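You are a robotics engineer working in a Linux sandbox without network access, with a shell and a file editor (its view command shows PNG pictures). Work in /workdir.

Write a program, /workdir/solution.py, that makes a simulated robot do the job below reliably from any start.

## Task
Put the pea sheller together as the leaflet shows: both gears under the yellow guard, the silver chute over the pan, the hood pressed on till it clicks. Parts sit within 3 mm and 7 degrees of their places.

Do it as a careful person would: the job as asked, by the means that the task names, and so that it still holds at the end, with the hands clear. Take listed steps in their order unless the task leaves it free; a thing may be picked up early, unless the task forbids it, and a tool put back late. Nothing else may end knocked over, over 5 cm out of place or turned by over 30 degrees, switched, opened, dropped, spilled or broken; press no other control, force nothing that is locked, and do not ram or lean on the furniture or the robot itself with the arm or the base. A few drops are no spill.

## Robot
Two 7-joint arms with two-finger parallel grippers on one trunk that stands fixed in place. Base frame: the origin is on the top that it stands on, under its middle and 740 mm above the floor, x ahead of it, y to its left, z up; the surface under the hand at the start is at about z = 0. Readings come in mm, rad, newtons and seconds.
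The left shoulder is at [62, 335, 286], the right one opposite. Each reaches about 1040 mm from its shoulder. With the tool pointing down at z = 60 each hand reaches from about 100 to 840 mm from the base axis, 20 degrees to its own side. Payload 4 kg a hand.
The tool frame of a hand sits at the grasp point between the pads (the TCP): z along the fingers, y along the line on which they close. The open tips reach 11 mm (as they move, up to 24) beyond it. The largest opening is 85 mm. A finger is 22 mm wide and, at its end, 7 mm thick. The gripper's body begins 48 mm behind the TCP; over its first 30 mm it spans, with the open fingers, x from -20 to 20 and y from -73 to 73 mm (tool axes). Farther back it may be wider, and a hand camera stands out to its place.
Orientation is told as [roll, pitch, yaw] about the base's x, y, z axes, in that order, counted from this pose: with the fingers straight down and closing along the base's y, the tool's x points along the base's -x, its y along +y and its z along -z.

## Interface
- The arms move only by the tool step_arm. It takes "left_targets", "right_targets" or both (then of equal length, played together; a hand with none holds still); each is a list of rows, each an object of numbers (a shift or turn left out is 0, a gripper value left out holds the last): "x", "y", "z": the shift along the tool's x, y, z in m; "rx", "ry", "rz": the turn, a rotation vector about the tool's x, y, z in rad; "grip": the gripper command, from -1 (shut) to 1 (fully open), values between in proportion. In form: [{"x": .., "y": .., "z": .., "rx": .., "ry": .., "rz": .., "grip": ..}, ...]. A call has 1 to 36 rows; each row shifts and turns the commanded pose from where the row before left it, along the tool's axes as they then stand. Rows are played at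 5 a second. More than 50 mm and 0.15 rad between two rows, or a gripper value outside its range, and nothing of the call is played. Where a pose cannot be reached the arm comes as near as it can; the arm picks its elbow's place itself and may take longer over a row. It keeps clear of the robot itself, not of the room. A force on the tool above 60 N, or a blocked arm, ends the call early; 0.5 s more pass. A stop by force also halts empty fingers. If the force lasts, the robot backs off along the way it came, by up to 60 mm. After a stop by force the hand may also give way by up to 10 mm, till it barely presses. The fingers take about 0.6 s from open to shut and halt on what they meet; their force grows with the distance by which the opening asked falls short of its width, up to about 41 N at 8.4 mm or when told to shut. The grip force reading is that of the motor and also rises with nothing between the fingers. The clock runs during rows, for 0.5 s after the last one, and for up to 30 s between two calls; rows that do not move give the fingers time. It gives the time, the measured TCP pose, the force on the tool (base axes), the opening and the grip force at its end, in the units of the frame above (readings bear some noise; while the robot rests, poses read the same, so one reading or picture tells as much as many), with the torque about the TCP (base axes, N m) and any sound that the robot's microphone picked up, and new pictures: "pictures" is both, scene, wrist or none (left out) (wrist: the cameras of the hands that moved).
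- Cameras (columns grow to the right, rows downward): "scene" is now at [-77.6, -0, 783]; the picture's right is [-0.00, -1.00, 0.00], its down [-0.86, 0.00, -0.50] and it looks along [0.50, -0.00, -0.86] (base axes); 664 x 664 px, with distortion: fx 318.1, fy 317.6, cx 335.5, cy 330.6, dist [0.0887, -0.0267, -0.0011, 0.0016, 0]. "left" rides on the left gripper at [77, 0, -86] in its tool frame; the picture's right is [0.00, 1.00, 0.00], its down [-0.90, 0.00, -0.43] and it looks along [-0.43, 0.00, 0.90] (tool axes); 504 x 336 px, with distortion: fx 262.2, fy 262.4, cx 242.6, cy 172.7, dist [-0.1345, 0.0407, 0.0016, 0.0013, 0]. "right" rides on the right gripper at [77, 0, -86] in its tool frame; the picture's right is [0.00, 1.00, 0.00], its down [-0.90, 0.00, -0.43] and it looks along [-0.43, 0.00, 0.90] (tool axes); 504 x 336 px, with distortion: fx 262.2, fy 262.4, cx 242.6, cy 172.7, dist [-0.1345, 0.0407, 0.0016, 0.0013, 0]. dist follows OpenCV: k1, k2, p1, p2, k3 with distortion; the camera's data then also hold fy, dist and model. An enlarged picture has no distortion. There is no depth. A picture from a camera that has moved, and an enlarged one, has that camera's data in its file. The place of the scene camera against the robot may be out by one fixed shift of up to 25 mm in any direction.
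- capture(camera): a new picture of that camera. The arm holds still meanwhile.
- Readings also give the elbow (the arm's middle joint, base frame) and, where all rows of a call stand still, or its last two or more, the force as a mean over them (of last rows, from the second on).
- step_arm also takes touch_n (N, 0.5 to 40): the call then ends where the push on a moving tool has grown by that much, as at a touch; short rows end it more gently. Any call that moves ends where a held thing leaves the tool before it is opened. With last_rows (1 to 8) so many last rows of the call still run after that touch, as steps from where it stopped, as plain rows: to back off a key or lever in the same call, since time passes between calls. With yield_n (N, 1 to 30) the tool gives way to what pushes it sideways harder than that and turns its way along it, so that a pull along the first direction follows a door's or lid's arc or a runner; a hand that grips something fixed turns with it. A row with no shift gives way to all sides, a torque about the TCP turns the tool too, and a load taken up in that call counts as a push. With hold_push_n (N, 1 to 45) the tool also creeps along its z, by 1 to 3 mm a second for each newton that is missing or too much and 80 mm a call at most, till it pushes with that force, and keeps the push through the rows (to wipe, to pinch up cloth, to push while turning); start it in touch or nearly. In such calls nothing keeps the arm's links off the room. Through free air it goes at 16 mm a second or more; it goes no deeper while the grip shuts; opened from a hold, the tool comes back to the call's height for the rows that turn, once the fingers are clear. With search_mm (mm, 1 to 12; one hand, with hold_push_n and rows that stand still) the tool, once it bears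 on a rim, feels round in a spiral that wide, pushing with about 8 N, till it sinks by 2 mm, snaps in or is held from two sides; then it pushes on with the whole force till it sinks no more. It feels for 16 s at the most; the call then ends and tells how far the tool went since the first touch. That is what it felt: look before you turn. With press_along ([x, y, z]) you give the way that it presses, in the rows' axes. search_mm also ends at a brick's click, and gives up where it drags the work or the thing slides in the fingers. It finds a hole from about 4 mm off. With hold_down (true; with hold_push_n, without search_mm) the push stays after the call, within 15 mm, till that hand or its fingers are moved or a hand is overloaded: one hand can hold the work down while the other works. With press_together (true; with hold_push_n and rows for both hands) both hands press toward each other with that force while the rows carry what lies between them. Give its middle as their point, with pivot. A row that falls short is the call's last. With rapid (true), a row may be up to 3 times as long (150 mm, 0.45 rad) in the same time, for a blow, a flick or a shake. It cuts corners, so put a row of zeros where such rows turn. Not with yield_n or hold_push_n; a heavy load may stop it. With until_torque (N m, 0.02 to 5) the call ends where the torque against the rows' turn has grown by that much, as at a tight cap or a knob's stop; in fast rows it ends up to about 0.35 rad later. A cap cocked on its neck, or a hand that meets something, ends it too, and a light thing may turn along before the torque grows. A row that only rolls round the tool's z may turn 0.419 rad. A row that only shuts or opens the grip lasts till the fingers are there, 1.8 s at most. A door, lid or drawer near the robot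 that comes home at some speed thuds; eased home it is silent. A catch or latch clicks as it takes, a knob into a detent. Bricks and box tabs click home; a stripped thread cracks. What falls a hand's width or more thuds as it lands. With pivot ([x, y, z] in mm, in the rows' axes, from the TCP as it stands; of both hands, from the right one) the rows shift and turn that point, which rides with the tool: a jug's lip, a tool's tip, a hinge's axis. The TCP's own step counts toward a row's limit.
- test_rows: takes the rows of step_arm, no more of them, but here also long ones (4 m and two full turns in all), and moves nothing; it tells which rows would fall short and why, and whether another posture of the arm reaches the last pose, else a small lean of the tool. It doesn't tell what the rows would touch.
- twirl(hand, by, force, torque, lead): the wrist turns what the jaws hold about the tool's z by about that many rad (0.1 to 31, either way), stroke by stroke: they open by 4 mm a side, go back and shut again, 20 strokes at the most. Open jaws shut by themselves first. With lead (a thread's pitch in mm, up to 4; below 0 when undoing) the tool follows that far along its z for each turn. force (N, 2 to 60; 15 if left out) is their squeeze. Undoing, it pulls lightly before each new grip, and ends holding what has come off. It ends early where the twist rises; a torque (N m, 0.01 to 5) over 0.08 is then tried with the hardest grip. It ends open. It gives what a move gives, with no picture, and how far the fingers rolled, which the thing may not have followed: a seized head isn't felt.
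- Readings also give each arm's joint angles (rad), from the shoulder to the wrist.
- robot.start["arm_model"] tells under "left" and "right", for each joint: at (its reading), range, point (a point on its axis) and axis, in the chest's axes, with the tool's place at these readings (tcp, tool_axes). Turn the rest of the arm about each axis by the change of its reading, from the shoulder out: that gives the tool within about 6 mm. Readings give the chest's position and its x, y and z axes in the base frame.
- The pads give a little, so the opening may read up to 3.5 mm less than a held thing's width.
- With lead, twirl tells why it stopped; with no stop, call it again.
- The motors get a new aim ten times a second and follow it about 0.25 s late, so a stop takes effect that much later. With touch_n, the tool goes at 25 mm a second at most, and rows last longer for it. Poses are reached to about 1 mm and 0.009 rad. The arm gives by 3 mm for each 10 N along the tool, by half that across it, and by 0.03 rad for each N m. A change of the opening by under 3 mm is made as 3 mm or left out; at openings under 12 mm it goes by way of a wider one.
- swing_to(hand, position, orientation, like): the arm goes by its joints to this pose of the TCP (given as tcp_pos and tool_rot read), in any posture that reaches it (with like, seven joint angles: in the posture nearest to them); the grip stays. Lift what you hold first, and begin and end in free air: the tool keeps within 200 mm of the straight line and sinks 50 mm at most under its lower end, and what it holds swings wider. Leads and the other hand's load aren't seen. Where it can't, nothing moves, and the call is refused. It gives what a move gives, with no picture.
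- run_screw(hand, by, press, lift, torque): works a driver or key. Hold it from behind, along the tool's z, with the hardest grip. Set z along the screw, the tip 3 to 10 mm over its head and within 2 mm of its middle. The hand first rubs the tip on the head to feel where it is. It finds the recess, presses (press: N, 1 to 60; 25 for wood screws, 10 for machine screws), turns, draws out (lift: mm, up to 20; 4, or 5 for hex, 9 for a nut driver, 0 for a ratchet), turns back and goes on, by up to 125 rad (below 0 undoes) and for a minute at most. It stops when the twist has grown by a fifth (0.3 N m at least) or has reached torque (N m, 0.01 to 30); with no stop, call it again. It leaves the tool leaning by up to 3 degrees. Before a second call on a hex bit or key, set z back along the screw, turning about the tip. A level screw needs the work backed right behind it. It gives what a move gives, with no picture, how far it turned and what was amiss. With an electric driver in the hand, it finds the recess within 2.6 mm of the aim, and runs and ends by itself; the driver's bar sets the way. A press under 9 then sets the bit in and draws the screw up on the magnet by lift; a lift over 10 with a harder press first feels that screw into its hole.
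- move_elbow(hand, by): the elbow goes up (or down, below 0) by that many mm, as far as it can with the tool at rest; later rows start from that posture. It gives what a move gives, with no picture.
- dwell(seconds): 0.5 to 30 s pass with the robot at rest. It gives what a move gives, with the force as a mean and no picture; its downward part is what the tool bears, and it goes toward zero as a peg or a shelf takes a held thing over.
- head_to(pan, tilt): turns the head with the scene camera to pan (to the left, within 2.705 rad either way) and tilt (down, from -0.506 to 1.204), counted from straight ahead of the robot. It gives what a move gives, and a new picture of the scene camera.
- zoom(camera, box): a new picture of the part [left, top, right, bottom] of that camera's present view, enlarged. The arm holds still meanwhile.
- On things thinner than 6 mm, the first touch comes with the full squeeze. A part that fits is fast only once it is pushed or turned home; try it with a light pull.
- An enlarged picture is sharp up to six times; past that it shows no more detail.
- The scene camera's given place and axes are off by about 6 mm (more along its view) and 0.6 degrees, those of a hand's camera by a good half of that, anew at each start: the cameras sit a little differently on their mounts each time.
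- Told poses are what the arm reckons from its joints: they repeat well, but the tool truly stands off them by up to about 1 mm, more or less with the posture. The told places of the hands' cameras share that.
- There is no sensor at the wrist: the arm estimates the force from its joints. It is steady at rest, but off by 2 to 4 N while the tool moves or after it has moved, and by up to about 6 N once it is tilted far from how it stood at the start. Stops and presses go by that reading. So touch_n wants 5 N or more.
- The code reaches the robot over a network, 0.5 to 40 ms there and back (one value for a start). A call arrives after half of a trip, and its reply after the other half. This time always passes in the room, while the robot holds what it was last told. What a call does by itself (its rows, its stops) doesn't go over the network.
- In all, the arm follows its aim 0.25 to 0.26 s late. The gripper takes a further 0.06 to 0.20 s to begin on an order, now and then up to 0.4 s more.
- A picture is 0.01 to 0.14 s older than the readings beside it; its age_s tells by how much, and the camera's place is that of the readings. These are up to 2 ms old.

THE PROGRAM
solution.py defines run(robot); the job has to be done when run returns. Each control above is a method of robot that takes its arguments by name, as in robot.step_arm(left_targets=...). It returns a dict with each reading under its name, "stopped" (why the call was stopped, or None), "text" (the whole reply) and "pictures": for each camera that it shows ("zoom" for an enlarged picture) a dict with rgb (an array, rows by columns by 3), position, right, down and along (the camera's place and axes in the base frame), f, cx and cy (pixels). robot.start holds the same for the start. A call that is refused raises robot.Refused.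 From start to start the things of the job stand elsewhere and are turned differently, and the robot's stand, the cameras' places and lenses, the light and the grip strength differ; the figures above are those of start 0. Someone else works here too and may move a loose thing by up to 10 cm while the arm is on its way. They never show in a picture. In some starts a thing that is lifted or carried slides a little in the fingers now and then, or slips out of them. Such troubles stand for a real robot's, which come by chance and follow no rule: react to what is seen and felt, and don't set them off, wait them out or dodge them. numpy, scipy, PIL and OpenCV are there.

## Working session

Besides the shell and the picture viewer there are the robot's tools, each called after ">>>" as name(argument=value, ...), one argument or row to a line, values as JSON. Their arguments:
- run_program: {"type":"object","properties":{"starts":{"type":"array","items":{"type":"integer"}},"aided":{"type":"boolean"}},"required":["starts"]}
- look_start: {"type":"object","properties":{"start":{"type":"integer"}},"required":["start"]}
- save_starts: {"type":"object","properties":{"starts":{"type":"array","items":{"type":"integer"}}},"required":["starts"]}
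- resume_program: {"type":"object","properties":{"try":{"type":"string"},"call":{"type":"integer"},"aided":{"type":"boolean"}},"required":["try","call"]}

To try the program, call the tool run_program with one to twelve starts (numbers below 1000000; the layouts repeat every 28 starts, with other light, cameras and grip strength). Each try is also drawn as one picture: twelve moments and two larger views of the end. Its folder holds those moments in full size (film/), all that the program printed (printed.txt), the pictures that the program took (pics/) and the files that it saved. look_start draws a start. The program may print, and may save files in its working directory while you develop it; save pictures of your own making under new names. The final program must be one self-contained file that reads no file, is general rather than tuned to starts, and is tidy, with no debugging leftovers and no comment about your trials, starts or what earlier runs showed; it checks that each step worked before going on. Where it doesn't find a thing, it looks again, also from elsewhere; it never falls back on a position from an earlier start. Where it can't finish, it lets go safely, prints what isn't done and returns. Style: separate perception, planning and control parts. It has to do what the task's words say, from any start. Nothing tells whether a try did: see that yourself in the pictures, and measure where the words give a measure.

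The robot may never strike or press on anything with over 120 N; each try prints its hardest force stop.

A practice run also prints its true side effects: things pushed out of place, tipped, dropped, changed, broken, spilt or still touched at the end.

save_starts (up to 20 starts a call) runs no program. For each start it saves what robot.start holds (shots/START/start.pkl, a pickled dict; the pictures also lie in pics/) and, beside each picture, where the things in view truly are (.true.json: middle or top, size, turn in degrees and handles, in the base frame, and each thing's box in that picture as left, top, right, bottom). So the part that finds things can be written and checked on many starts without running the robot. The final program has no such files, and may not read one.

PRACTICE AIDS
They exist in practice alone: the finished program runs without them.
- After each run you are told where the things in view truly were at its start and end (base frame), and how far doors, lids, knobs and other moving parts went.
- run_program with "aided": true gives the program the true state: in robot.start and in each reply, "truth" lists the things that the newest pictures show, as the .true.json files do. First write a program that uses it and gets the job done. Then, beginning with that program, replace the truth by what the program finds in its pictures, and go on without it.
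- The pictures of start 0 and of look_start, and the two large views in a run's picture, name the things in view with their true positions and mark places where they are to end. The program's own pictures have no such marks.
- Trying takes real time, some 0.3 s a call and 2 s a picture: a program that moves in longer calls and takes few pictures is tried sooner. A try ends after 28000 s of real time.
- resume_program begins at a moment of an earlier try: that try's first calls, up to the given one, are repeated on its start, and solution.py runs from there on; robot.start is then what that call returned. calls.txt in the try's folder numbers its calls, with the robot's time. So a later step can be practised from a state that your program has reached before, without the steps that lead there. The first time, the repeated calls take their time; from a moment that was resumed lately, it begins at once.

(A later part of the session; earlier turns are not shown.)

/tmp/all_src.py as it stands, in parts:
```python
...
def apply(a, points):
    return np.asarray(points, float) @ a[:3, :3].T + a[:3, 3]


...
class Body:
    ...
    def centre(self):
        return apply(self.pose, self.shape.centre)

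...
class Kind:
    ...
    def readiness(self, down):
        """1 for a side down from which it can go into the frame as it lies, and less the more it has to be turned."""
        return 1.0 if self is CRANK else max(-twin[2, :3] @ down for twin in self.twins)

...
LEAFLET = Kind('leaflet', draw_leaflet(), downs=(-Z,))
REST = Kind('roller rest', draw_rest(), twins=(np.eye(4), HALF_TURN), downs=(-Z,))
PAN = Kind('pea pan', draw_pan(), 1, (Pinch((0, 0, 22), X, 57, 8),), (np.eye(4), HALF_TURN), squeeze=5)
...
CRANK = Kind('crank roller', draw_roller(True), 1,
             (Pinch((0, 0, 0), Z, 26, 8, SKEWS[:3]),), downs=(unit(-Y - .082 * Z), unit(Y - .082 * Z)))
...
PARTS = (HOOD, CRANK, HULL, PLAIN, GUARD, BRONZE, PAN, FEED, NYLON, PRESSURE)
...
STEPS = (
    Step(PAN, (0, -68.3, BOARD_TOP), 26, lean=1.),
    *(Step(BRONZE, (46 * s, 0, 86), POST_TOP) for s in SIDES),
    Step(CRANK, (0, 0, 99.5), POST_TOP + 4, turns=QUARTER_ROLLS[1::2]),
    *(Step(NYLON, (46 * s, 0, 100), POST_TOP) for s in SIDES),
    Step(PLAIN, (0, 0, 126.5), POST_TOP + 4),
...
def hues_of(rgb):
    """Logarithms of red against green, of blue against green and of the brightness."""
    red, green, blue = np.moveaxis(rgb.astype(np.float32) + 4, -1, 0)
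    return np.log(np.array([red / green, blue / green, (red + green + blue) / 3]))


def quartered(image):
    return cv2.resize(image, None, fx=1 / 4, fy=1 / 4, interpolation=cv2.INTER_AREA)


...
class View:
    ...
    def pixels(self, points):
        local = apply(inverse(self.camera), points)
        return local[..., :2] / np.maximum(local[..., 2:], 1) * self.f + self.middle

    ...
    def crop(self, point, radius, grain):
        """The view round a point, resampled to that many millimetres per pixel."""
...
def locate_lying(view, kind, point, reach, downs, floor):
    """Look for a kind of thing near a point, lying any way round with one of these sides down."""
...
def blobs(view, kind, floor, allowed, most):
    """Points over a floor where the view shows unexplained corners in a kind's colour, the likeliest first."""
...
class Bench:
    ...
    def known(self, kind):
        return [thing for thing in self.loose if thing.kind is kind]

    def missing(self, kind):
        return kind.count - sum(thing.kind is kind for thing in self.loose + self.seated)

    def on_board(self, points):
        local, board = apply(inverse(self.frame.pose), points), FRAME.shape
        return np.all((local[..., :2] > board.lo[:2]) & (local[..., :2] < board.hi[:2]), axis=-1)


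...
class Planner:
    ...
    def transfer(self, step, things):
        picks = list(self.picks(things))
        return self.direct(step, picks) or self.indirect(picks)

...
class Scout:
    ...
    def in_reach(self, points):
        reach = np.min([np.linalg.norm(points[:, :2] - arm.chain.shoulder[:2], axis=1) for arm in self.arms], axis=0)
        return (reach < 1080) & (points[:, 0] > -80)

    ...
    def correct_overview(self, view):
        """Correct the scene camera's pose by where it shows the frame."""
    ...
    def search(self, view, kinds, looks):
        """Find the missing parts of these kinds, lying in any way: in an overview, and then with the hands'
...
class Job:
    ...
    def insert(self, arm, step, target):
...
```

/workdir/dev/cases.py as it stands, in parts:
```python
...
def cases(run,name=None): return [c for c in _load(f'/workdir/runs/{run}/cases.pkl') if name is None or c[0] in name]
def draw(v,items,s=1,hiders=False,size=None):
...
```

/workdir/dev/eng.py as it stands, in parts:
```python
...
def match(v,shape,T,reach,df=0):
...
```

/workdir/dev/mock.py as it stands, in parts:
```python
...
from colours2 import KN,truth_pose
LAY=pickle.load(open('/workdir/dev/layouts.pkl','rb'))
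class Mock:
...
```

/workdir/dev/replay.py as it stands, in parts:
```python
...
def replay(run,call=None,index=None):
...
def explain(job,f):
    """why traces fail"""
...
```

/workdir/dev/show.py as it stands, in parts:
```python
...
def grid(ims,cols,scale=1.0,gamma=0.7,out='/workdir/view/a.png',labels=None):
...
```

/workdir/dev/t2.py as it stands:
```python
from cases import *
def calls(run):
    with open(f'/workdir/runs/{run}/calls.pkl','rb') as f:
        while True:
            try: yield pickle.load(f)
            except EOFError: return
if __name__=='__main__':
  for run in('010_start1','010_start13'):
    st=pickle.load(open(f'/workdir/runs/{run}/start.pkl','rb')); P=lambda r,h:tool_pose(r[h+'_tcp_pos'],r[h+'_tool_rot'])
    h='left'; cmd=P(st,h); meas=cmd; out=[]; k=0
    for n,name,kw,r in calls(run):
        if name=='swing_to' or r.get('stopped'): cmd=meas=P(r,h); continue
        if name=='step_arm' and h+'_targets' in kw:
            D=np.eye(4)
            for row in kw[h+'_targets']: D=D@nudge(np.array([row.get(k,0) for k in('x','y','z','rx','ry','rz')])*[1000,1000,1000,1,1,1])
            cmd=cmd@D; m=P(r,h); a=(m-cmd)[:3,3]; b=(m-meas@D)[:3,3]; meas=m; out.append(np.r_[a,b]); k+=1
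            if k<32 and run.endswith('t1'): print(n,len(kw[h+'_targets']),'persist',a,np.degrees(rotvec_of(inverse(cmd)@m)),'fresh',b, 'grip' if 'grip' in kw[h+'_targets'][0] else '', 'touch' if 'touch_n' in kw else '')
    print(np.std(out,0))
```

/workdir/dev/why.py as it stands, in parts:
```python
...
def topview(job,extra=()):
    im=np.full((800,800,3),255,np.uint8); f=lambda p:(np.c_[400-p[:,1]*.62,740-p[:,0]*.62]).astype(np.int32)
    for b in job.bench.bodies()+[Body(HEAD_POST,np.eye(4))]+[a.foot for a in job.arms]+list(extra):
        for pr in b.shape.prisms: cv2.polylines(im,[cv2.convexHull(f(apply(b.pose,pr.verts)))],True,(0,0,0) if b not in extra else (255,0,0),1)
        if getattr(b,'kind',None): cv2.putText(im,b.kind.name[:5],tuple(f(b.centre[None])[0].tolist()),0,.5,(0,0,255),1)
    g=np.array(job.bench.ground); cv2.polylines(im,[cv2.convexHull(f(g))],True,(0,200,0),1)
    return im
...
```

```bash
cd /workdir && cat > dev/sum.py <<'E'
import sys,glob,re,itertools
for f in sorted(glob.glob(f'/workdir/runs/{sys.argv[1]}*/log.txt'),key=lambda f:int(f.split('start')[1].split('/')[0])):
    out=[]
    for l in open(f):
        m=re.match(r'\s*[\d.]+ #(\d+)\s+(.*)',l)
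        if not m: out.append(l.strip()[:80]) if 'Error' in l else 0; continue
        n,s=m.groups()
        p=re.match(r'pick (\w)\w+ (\w{3}).* final=(\w+) pinch (\d+) lean (\d+) skew (\S+)',s)
        if p: out.append(f"{p[2]}:{p[1]}{p[5]}"+('*' if p[3]=='False' else '')+(f'p{p[4]}' if p[4]!='0' else '')+(f's{p[6]}' if p[6]!='0.0' else ''))
        elif s.startswith('PRINT'): out.append('DONE' if 'put together' in s else 'STOPPED' if 'Stopped' in s else f"[{s[6:].replace('Setback: ','').replace('the ','')[:60]}]@{n}")
        elif s.startswith('probe'): out.append(f'probe@{n}')
        elif s.startswith(('face','way_out','REFUSED')): out.append(s.split()[0]+'@'+n)
        elif s.startswith('all_round'): out.append('look')
        elif s.startswith('STOP') and 'as much as was asked' not in s and 'sank' not in s and 'left the tool' not in s: out.append('{'+s.split('):')[-1][:50]+'}@'+n)
        elif 'heard' in s and 'EXTRA' in s: out.append('<'+re.search(r"'heard': '([^']*)",s)[1]+'>')
        elif s.startswith('press ('): out.append('P'+s[7:9])
        elif s.startswith('END'): out.append(s[4:]+' sim'+l.split()[0])
    o=[]
    for k,g in itertools.groupby(out,lambda s:s.split('@')[0]):
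        g=list(g); o.append(g[0]+(f'x{len(g)}' if len(g)>1 else ''))
    print(f.split('start')[1].split('/')[0]+':',' '.join(o))
E
python dev/sum.py 014
```

```text
4: lookx4 pea:r0 bro:r0 [there is no way to take bronze bearing.]@107x10 STOPPED cpu 103 sim169.1
6: pea:r0 bro:r0 bro:l11 cra:r12 nyl:l0x2 [there is no way to take plain roller.]@149x10 STOPPED cpu 89 sim232.9
7: lookx4 pea:r0 bro:r0x2 [there is no way to take crank roller.]@120x10 STOPPED cpu 169 sim171.6
9: look [there is no way to take pea pan.]@46x10 STOPPED cpu 68 sim96.6
10: pea:r0 bro:l0 bro:r0 cra:r5 nyl:r0 nyl:l22*p2 way_out@158 nyl:r0 pla:l0 pre:l0x2 hul:r0 fee:r0 gea:l0 hoo:r55*p1 hoo:l0 P15 P25 <snap> P35 DONE cpu 65 sim516.0
11: pea:l0 bro:r0 bro:l0 cra:r12 nyl:l0x2 pla:l0 pre:r0 pre:l0 hul:r0 probe@223 fee:r0 gea:l0 probe@260 hoo:l33 P15 <snap> P25 DONE cpu 47 sim457.8
12: pea:r0 [pea pan slipped out of fingers.]@52 pea:r0 bro:r0 [fingers did not close on bronze bearing.]@93 bro:r0 bro:l0 [there is no way to take crank roller.]@140 cra:r22* cra:r5 nyl:r0 nyl:l0 [there is no way to take plain roller.]@214x10 STOPPED cpu 82 sim318.7
15: pea:r0 bro:r0x2 cra:r22* [fingers did not close on crank roller.]@101 cra:r44* cra:r5 nyl:l0 nyl:r0 [there is no way to take plain roller.]@177x10 STOPPED cpu 72 sim264.9
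17: lookx7 [there is no way to take pea pan.]@99 look [pea pan is not where it was seen.]@121 look [pea pan is not where it was seen.]@142 look [pea pan is not where it was seen.]@163 [there is no way to take pea pan.]@173 look [pea pan is not where it was seen.]@192 look [there is no way to take pea pan.]@208x4 STOPPED cpu 363 sim518.6
20: pea:l0 bro:l0 bro:r11 cra:l5 [crank roller slipped out of fingers.]@112 [there is no way to take crank roller.]@118x9 STOPPED cpu 64 sim166.3
22: pea:r0 [fingers did not close on pea pan.]@51 pea:r0 bro:l0 [bronze bearing slipped out of fingers.]@84 bro:l0 bro:r0 cra:r12 [crank roller slipped out of fingers.]@137 cra:r12 nyl:l0 nyl:r0 pla:r0 pre:l0x2 hul:l0 probe@266x2 fee:l0 probe@287 gea:r11 <thud> [gear guard slipped out of fingers.]@303 face@309 gea:l22* way_out@336 [left hand has no clear way home.]@336 way_out@338 [left hand has no clear way home.]@338 way_out@340 [left hand has no clear way home.]@340 way_out@342 [left hand has no clear way home.]@342 way_out@344 [left hand has no clear way home.]@344 way_out@346 [left hand has no clear way home.]@346 way_out@348 [left hand has no clear way home.]@348 way_out@350 [left hand has no clear way home.]@350 STOPPED way_out@352x3 cpu 71 sim510.0
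23: pea:r0 bro:r0 bro:l0 cra:r22* cra:r5 nyl:l0x2 pla:l0 pre:r0 pre:l0 hul:l11 fee:l0 gea:l22* gea:r0 hoo:l33 P15 P25 <snap> P35 DONE cpu 57 sim490.9
```

```bash
cd /workdir && cat dev/why.py; cat > /tmp/t.py <<'E'
import sys; sys.path.insert(0,'/workdir/dev')
from replay import *
ims=[]
for n,call in ((4,107),(6,149),(7,120),(9,46),(12,214),(15,177),(17,99),(20,118)):
    job=replay(f'014_start{n}',call=call); step=STEPS[len(job.bench.seated)]
    print(n,step.kind.name,[t.centre.round() for t in job.bench.known(step.kind)],[(k.name,job.bench.missing(k)) for k in PARTS+(REST,LEAFLET) if job.bench.missing(k)])
    explain(job,lambda:job.planner.transfer(step,job.bench.known(step.kind)))
    ims.append(topview(job,step.kind) if 0 else None)
E
python /tmp/t.py
```

```text
from mock import *
import collections
def topview(job,extra=()):
    im=np.full((800,800,3),255,np.uint8); f=lambda p:(np.c_[400-p[:,1]*.62,740-p[:,0]*.62]).astype(np.int32)
    for b in job.bench.bodies()+[Body(HEAD_POST,np.eye(4))]+[a.foot for a in job.arms]+list(extra):
        for pr in b.shape.prisms: cv2.polylines(im,[cv2.convexHull(f(apply(b.pose,pr.verts)))],True,(0,0,0) if b not in extra else (255,0,0),1)
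        if getattr(b,'kind',None): cv2.putText(im,b.kind.name[:5],tuple(f(b.centre[None])[0].tolist()),0,.5,(0,0,255),1)
    g=np.array(job.bench.ground); cv2.polylines(im,[cv2.convexHull(f(g))],True,(0,200,0),1)
    return im
if __name__=='__main__':
  ims=[]
  for n,name in eval(sys.argv[1]):
    rob=Mock(n); job=Job(rob); install(job,rob,n,False); job.prepare(); step=[s for s in STEPS if s.kind.name.startswith(name)][0]
    for s in STEPS[:STEPS.index(step)]:
        t=job.known(s.kind)[0]; job.bench.loose.remove(t); t.pose=job.bench.frame.pose@pose(s.seat); job.bench.seated.append(t)
    P=job.planner
    for t in job.known(step.kind):
        C=collections.Counter()
        def spy(nm):
            o=getattr(Planner,nm); st=isinstance(Planner.__dict__[nm],staticmethod)
            def g(*a,**k):
                r=o(*a,**k) if st else o(P,*a,**k)
                if nm=='spots': r=list(itertools.islice(r,12))
                C[nm,a[0].name[0],bool(r)]+=1; return r
            setattr(P,nm,g)
        for nm in('can_seat','opening_for','can_hold','carry','spots'): spy(nm)
        pk=list(P.picks([t])); r=P.transfer(step,[t])
        print(n,name,t.centre,round(yaw_of(t.pose),2),'picks',collections.Counter(p[1].name for p in pk),bool(r),dict(C))
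    ims.append(topview(job))
  grid(ims,3,.66,gamma=1)
4 bronze bearing [array([502.,  61.,   7.])] [('crank roller', 1)]
  -> False 1.7s l can_hold False:48; l can_hold True:108; l can_seat False:12; l can_seat True:24; l opening_for False:156; r can_hold False:36; r can_hold True:104; r can_seat False:12; r can_seat True:24; r opening_for False:140
6 plain roller [array([453.,  62.,  13.])] []
  -> False 2.7s l can_hold False:35; l can_hold True:163; l can_seat True:42; l opening_for False:198; r can_hold False:35; r can_hold True:156; r can_seat True:42; r opening_for False:191
7 crank roller [array([ 167., -412.,   11.])] []
  -> False 11.0s l can_hold False:32; l can_hold True:31; l can_seat True:6; l carry False:21; l m0 ok:266; l m15 hand body:193; l m15 limbs room:16; l m15 limit j6:24; l m15 limit j7:1; l m15 ok:16; l m2 ok:16; l opening_for False:35; l opening_for True:7; l spots True:7; r can_hold False:28; r opening_for False:28
9 pea pan [array([ 617., -112.,   29.])] [('leaflet', 1)]
  -> False 0.0s 
12 plain roller [array([962.,   8.,  13.])] []
  -> False 0.0s l can_hold False:2; l opening_for False:2
15 plain roller [array([776.,  29.,  13.])] []
  -> False 0.8s l can_hold False:30; l can_hold True:56; l can_seat True:8; l opening_for False:86; r can_hold False:26; r can_hold True:44; r opening_for False:70
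17 pea pan [] [('pea pan', 1), ('leaflet', 1)]
  -> False 0.0s 
20 crank roller [array([ 106., -121.,   11.])] []
  -> True 0.4s l can_hold True:2; l can_seat True:1; l carry True:1; l m0 ok:11; l m15 hand body:3; l m15 limit j7:3; l m15 ok:3; l m2 ok:3; l opening_for True:1
```

```bash
cd /workdir && cat > /tmp/t.py <<'E'
import sys; sys.path.insert(0,'/workdir/dev')
from replay import *
ims=[]
for n in (4,7,9,17):
    c=cases(f'014_start{n}',['overview'])[1]; v=c[2][0]; im=draw(v,[]); h,w=im.shape[:2]; print(im.shape)
    P=v.pixels(np.array([(x,y,0) for x in(60,1000) for y in(-520,420)])); lo=np.maximum(P.min(0),0).astype(int); hi=P.max(0).astype(int)
    im=im[lo[1]:hi[1],lo[0]:hi[0]]; ims.append(cv2.resize(im,(780,620),interpolation=cv2.INTER_AREA))
grid(ims,2,1,gamma=1)
E
python /tmp/t.py; for n in 4 9 17; do echo == $n; grep -m22 "discover\|leaflet" runs/014_start$n/log.txt | grep -v " 1/1 \| 2/2 " | cut -c1-150 | head -8; done
```

```text
(1310, 1310, 3)
(1309, 1305, 3)
(1309, 1311, 3)
(1315, 1316, 3)
== 4
   9.9 #9      discover_leaflet [747.83 272.62   0.01] -0.12 
  46.7 #41     discover_leaflet [748.75 290.26   0.02] -0.10 
  46.7 #41     discover crank roller 0/1
  46.7 #41     discover crank roller 0/1
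  46.7 #41     discover crank roller 0/1
  68.2 #47     discover crank roller 0/1
  68.2 #47     discover crank roller 0/1
  68.2 #47     discover crank roller 0/1
== 9
   6.5 #8      discover_leaflet None
  42.4 #40     discover_leaflet None
  42.4 #40     discover pea pan 0/1
  42.4 #40     discover pea pan 0/1
  42.4 #40     discover pea pan 0/1
  74.0 #46     discover pea pan 0/1
  96.6 #52     discover_leaflet None
  96.6 #56     discover_leaflet None
== 17
  10.2 #9      discover_leaflet None
  47.3 #41     discover_leaflet None
  47.3 #41     discover pea pan 0/1
  47.3 #41     discover pea pan 0/1
  47.3 #41     discover pea pan 0/1
  79.5 #47     discover pea pan 0/1
  79.5 #47     discover pea pan 0/1
  79.5 #47     discover pea pan 0/1
```

View /workdir/view/a.png

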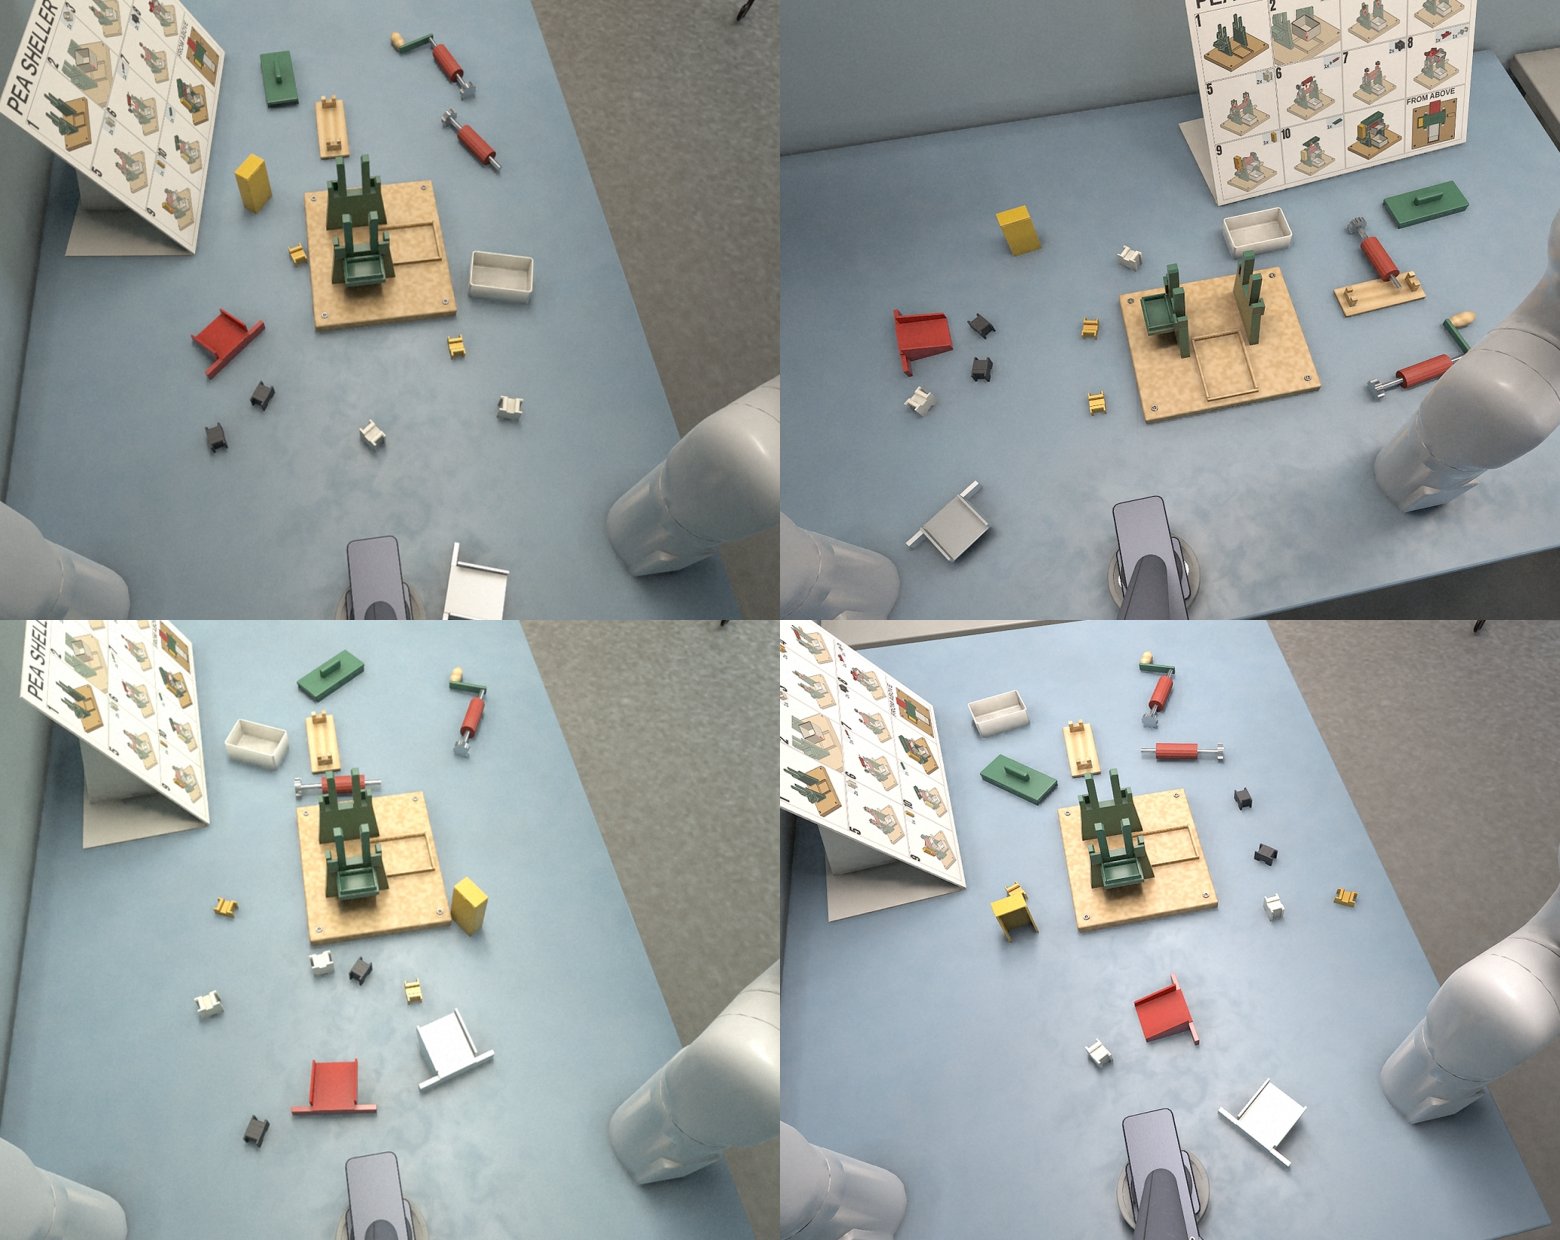

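```bash
cd /workdir && cat dev/t_leaf.py; cat > /tmp/t.py <<'E'
import sys; sys.path.insert(0,'/workdir/dev')
from replay import *
def corrected(run,i=1):
    job=replay(run,index=0); c=cases(run,['overview'])[i]; v=c[2][0]; job.scout.correct_overview(v); return job,v,c[4]['t']
if __name__=='__main__':
  ims=[]
  for n,kind in ((9,PAN),(17,PAN),(4,CRANK),(7,CRANK)):
    job,v,T=corrected(f'014_start{n}'); t=[t for t in T if t['name']==kind.name][0]
    ok=lambda p:job.scout.in_reach(p)&~job.bench.on_board(p)
    B=blobs(v,kind,0,ok,40); d=np.linalg.norm(B[:,:2]-t['centre'][:2],axis=1)
    r=locate_lying(v,kind,B[d.argmin()],7+.35*kind.shape.radius,[x for x in kind.downs if kind.readiness(x)>.99],0)
    print(n,kind.name,len(B),'rank',d.argmin(),d.min().round(),'score',r.score,r.shown,apply(r.pose,kind.shape.centre),t['centre'],'light',v.light)
    if kind is PAN:
        L=[t for t in T if t['name']=='leaflet']; 
        for name,p in (('table',(300,250,0)),('leaf',(640,290,70))):
            u=v.pixels(np.array(p,float)).astype(int); patch=v.rgb[u[1]-15:u[1]+15,u[0]-15:u[0]+15].reshape(-1,3); print('  ',name,hues_of(np.percentile(patch,80,axis=0)))
        print('   median',[np.median(h) for h in hues_of(quartered(v.rgb))])
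    ims.append(draw(v.crop(np.array(t['centre']),120,.6),[(kind.shape,r.pose,'')]))
  grid(ims,4,1,gamma=1)
E
cp /tmp/t.py dev/t3.py; python /tmp/t.py
```

```text
from cases import *
from colours import mosaic
def all_overviews():
    for f in sorted(glob.glob('/workdir/runs/008*/log.pkl')):
        d=pickle.load(open(f,'rb')); v0=mosaic(d['pics'][1:]); st=d['start']; chest=pose(st['chest position'],np.array(st['chest axes']).T)
        ch={h:Chain(st['arm_model'][h],chest) for h in HANDS}
        v0.hiders=[Body(HEAD_POST,np.eye(4),5)]+[b for h in HANDS for b in ch[h].bodies(np.array(d['parked'][h+'_joint angles']),85,10)]
        yield f[-10:-8],v0
    for run in ('010_start1','010_start2','010_start13','010_start25'):
        yield run[-2:],cases(run,['overview'])[0][2][0]
if __name__=='__main__':
    ims=[]
    for n,v in all_overviews():
        small=cv2.morphologyEx(quartered(v.rgb),cv2.MORPH_CLOSE,np.ones((7,7),np.uint8)); r,b,l=hues_of(small)
        paper=ramp(l-v.light,.2,.4)*grey(r,b+0)*1
        warm=ramp(b-np.median(b),-.03,-.1)
        ims.append(np.hstack([small[:300,:300],np.dstack([paper*255,warm*paper*255,paper*0]).astype(np.uint8)[:300,:300]]))
    grid(ims,3,.85,gamma=1)
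9 pea pan 17 rank 2 46.0 score 0.39597008194359773 1.0 [706.8   39.19  16.95] [741.0, 96.0, 17.0] light 4.917545
   table [-0.15  0.03  5.1 ]
   leaf [-0.05 -0.11  4.53]
   median [np.float32(-0.114775494), np.float32(-0.007117447), np.float32(4.915103)]
17 pea pan 18 rank 2 62.0 score 0.3181871810463071 1.0 [845.69 187.93  16.95] [845.0, 114.0, 17.0] light 4.854631
   table [-0.12  0.08  5.14]
   leaf [ 0.   -0.02  5.55]
   median [np.float32(-0.06744126), np.float32(0.033336468), np.float32(4.857225)]
4 crank roller 4 rank 1 23.0 score 0.605905410107731 1.0 [ 868.23 -194.4    10.85] [863.0, -196.0, 11.0] light 4.6282353
7 crank roller 7 rank 3 47.0 score 0.7970921863730631 0.37587006960556846 [ 167.03 -411.99   10.85] [216.0, -404.0, 11.0] light 4.647591
```

View /workdir/view/a.png

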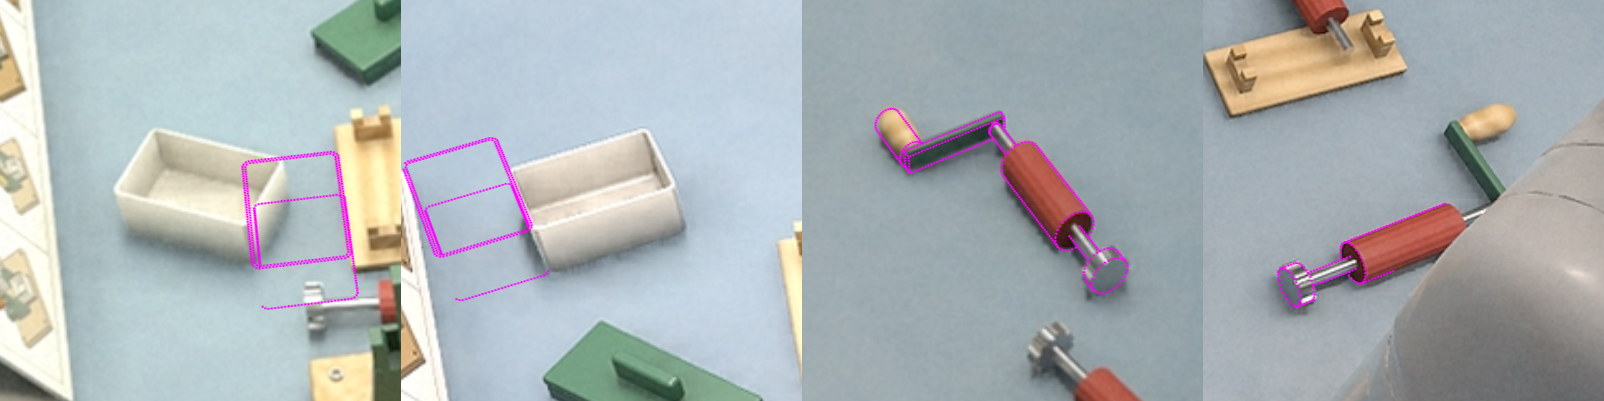

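```bash
cd /workdir; wc -l src/*.py dev/*.py; cat src/00_head.py src/10_geometry.py
```

```text
    17 src/00_head.py
   254 src/10_geometry.py
   243 src/20_kit.py
   452 src/30_perception.py
   464 src/40_planning.py
   202 src/50_control.py
   499 src/60_job.py
    60 dev/base.py
    32 dev/cases.py
    13 dev/colours.py
    30 dev/colours2.py
   139 dev/debug.py
     8 dev/ed.py
    69 dev/eng.py
    33 dev/exp8.py
    34 dev/fit_frame.py
    12 dev/fit_misc.py
    60 dev/fit_parts.py
    29 dev/kin.py
    23 dev/layouts.py
     7 dev/lib.py
    13 dev/list_hard.py
    78 dev/mock.py
    12 dev/mont.py
    30 dev/refit.py
    48 dev/replay.py
    16 dev/rerun.py
    13 dev/show.py
     4 dev/show2.py
    20 dev/stats.py
    21 dev/sum.py
     6 dev/t1.py
    18 dev/t2.py
    19 dev/t3.py
    12 dev/t_blob.py
    18 dev/t_leaf.py
    10 dev/t_leaf2.py
    39 dev/t_survey.py
    37 dev/tri.py
    30 dev/why.py
  3124 total
"""Put the pea sheller together as its leaflet shows.

The file has five parts: geometry, the kit's drawings, perception, planning and control.
Lengths are in mm, angles in rad, and poses are 4 x 4 matrices.
"""
import contextlib
import functools
import itertools
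from dataclasses import dataclass, field

import cv2
import numpy as np
from numpy.lib.stride_tricks import sliding_window_view
from scipy.optimize import least_squares
from scipy.spatial import ConvexHull
from scipy.spatial.transform import Rotation


# =============================================================================================
# Geometry
# =============================================================================================

X, Y, Z = np.eye(3)


def turn(rotvec):
    """Rotation matrix of a rotation vector."""
    return cv2.Rodrigues(np.array(rotvec, float))[0]


def rotvec_of(rotation):
    return Rotation.from_matrix(rotation[:3, :3]).as_rotvec()


def rotation_between(a, b):
    """The least rotation that takes the unit vector a to b."""
    axis = np.cross(a, b)
    if np.linalg.norm(axis) < 1e-6:
        axis = np.cross(a, Y if abs(a[1]) < .9 else Z)
    return turn(unit(axis) * np.arccos(np.clip(a @ b, -1, 1)))


def pose(position=(0, 0, 0), rotation=np.eye(3)):
    result = np.eye(4)
    result[:3, :3], result[:3, 3] = rotation, position
    return result


def planar(x, y, yaw, z=0.0):
    return pose((x, y, z), turn(Z * yaw))


def nudge(six):
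    """Pose from a shift and a rotation vector."""
    return pose(six[:3], turn(six[3:6]))


def inverse(a):
    return pose(-a[:3, :3].T @ a[:3, 3], a[:3, :3].T)


def apply(a, points):
    return np.asarray(points, float) @ a[:3, :3].T + a[:3, 3]


def shifted(a, shift):
    return pose(a[:3, 3] + shift, a[:3, :3])


def yaw_of(a):
    return np.arctan2(a[1, 0], a[0, 0])


def angle_between(a, b):
    return np.arccos(np.clip((np.sum(a[:3, :3] * b[:3, :3]) - 1) / 2, -1, 1))


def gap_between(a, b):
    return np.linalg.norm(a[:3, 3] - b[:3, 3])


def part_way(start, goal, share):
    """The pose that lies that share of the way from one pose to another."""
    rotation = start[:3, :3] @ turn(rotvec_of(inverse(start) @ goal) * share)
    return pose(start[:3, 3] + (goal - start)[:3, 3] * share, rotation)


def unit(v):
    return v / np.maximum(np.linalg.norm(v, axis=-1, keepdims=True), 1e-9)


def thinned(items, most):
    """Up to so many of the items, evenly spread."""
    return items if len(items) <= most else items[np.linspace(0, len(items) - 1, most).astype(int)]


class Prism:
    """A convex outline drawn out from lo to hi along a coordinate axis."""

    def __init__(self, axis, outline, lo, hi, smooth=False, paint=None):
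        outline = np.array(outline, float)
        n = len(outline)
        self.smooth, self.paint = smooth, paint
        self.verts = np.vstack([np.insert(outline, axis, end, axis=1) for end in sorted((lo, hi))])
        along = np.eye(3)[axis]
        sides = unit(np.cross(np.roll(self.verts[:n], -1, axis=0) - self.verts[:n], along))
        sides *= np.sign(np.sum(sides * (self.verts[:n] - self.verts.mean(0)), axis=1))[:, None]
        self.normals = np.vstack([sides, -along, along])
        self.offsets = np.max(self.verts @ self.normals.T, axis=0)
        self.edges = [edge for i in range(n) for edge in (
            (i, (i + 1) % n, i, n), (n + i, n + (i + 1) % n, i, n + 1), (i, n + i, (i - 1) % n, i))]
        self.centre = (self.verts.min(0) + self.verts.max(0)) / 2
        self.radius = np.linalg.norm(self.verts - self.centre, axis=1).max()

    def distance(self, points):
        """Lower bound of each point's distance from the prism; below zero inside it."""
        return np.max(points @ self.normals.T - self.offsets, axis=1)

    def hides(self, points, eye, grow):
        """Which points the prism, grown by that much, hides from the eye; none if it is the eye's own housing."""
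        hidden = np.zeros(len(points), bool)
        rays = points - eye
        nearest = np.clip(rays @ (self.centre - eye) / np.sum(rays * rays, axis=1), 0, 1)
        close = np.linalg.norm(eye + rays * nearest[:, None] - self.centre, axis=1) < self.radius + 2 * abs(grow)
        if close.any() and self.distance(eye[None]) > grow:
            rate = rays[close] @ self.normals.T
            rate[np.abs(rate) < 1e-9] = 1e-9
            crossing = (self.offsets + grow - self.normals @ eye) / rate
            enter = np.where(rate < 0, crossing, 0).max(axis=1)
            leave = np.where(rate > 0, crossing, 1).min(axis=1)
            hidden[close] = enter < leave
        return hidden


def box(x, y, z, paint=None):
    return Prism(2, [(x[0], y[0]), (x[1], y[0]), (x[1], y[1]), (x[0], y[1])], *z, paint=paint)


def rod(radius, lo, hi, at=(0, 0), axis=0, paint=None):
    angles = np.arange(32) * np.pi / 16
    outline = np.c_[np.cos(angles), np.sin(angles)] * radius + at
    return Prism(axis, outline, lo, hi, smooth=True, paint=paint)


def flipped(outline, first=1, second=1):
    return np.array(outline, float) * (first, second)


class Shape:
    """A union of prisms, with sample points along its edges and over its faces.
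    It has the colour 'paint' where its prisms have none of their own, and no telling colour within 'shade'."""

    def __init__(self, prisms, step, paint=None, shade=None):
        self.prisms, self.step, self.paint, self.shade = prisms, step, paint, shade
        self.verts = np.vstack([p.verts for p in prisms])
        self.lo, self.hi = self.verts.min(0), self.verts.max(0)
        self.centre = (self.lo + self.hi) / 2
        self.radius = np.linalg.norm(self.verts - self.centre, axis=1).max()
        self._sample_edges(step)
        self._sample_faces(2 * step)

    def _sample_edges(self, step):
        rows, first = [], 0
        for prism in self.prisms:
            for a, b, left, right in prism.edges:
                count = max(1, int(round(np.linalg.norm(prism.verts[a] - prism.verts[b]) / step)))
                rows += [(first + a, first + b, (k + .5) / count, *prism.normals[left], *prism.normals[right])
                         for k in range(count)]
            first += len(prism.verts)
        rows = np.array(rows)
        a, b = self.verts[rows[:, 0].astype(int)], self.verts[rows[:, 1].astype(int)]
        points, left, right = a + (b - a) * rows[:, 2:3], rows[:, 3:6], rows[:, 6:9]
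        cosine = np.sum(left * right, axis=1, keepdims=True)
        bare = [self.distance(points + .12 * one - .12 * unit(other - one * cosine)) > 0
                for one, other in ((left, right), (right, left))]
        hollow = self.distance(points + .12 * (left + right)) < 0
        covered = [self.distance(points + .12 * one + .12 * unit(other - one * cosine)) < 0
                   for one, other in ((left, right), (right, left))]
        real = (bare[0] & bare[1]) | (bare[0] & covered[0] & hollow) | (bare[1] & covered[1] & hollow)
        self.points, self.tangents = points[real], unit(b - a)[real]
        self.left, self.right = left[real], right[real]
        self.inner = ~(bare[0] & bare[1])[real]
        self.sharp = cosine[real, 0] < .9

    def _sample_faces(self, step):
        points, normals, paints = [], [], []
        for prism in self.prisms:
            lo, hi = prism.verts.min(0), prism.verts.max(0)
            ticks = [np.linspace(a, b, 2 * max(1, round((b - a) / step)) + 1)[1::2] for a, b in zip(lo, hi)]
            for axis, sign in itertools.product(range(3), (-1, 1)):
                start = np.stack(np.meshgrid(*[[(lo, hi)[sign > 0][i] + sign] if i == axis else ticks[i]
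                                               for i in range(3)]), axis=-1).reshape(-1, 3)
                facing = sign * prism.normals[:, axis]
                travel = np.where(facing > 1e-6, (start @ prism.normals.T - prism.offsets)
                                  / np.maximum(facing, 1e-6), -np.inf)
                hit = start - sign * np.eye(3)[axis] * travel.max(axis=1)[:, None]
                face = prism.normals[travel.argmax(axis=1)]
                keep = ((prism.distance(hit) < 1e-6) & (np.abs(face[:, axis]) > .7)
                        & (self.distance(hit + .1 * face) > 0))
                points.append(hit[keep])
                normals.append(face[keep])
                paints += [prism.paint or self.paint] * keep.sum()
        self.skin, self.skin_normals = np.vstack(points), np.vstack(normals)
        if self.shade:
            paints = ['shade' if dark else paint for dark, paint in zip(self.shade.distance(self.skin) < 0, paints)]
        self.paints = {name: np.array([paint == name for paint in paints]) for name in dict.fromkeys(paints)}
        painted = self.skin[self.paints[self.paint]]
        self.middle = (painted.min(0) + painted.max(0)) / 2

    def distance(self, points):
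        return np.min([prism.distance(points) for prism in self.prisms], axis=0)

    def hides(self, points, eye, grow=-.06):
        hidden = np.zeros(len(points), bool)
        for prism in self.prisms:
            hidden[~hidden] = prism.hides(points[~hidden], eye, grow)
        return hidden

    def edges_seen(self, eye, most):
        """Up to so many points on edges that show from the eye, and the edges' directions."""
        rays = eye - self.points
        left, right = np.sum(rays * self.left, axis=1), np.sum(rays * self.right, axis=1)
        border = (left * right < 0) & ~self.inner
        crease = self.sharp & np.where(self.inner, np.maximum(left, right) > 0, np.minimum(left, right) > 0)
        index = thinned(np.flatnonzero(border | crease), most)
        index = index[~self.hides(self.points[index], eye)]
        return self.points[index], self.tangents[index]

    def skin_seen(self, eye, most):
        """Up to so many points of each colour that show from the eye, and their colours."""
        facing = np.sum(unit(eye - self.skin) * self.skin_normals, axis=1) > .2
        groups = [thinned(self.skin[facing & painted], most) for painted in self.paints.values()]
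        points, paints = np.vstack(groups), np.repeat(list(self.paints), [len(group) for group in groups])
        shown = ~self.hides(points, eye)
        return points[shown], paints[shown]


@dataclass(eq=False)
class Body:
    """A shape at a pose; blur is how far its true outline may stand out."""
    shape: Shape
    pose: np.ndarray
    blur: float = .4

    @property
    def centre(self):
        return apply(self.pose, self.shape.centre)

    @property
    def bounds(self):
        """The lowest and the highest corner of a box round it."""
        half = np.abs(self.pose[:3, :3]) @ (self.shape.hi - self.shape.centre)
        return self.centre - half, self.centre + half

    def near(self, lo, hi):
        """Whether it may reach into the box between these corners."""
        least, most = self.bounds
        return (least < hi).all() and (most > lo).all()

    def hides(self, points, eye, grow):
        back = inverse(self.pose)
        return self.shape.hides(apply(back, points), apply(back, eye), grow)

    def clearance(self, points, radii=0.0):
        """The least distance of these points, or balls, from the body."""
        local = apply(inverse(self.pose), points)
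        rough = np.max(np.maximum(self.shape.lo - local, local - self.shape.hi), axis=1) - radii
        close = rough < 30
        if not close.any():
            return 30.0
        return np.min(self.shape.distance(local[close]) - np.broadcast_to(radii, len(points))[close])
```

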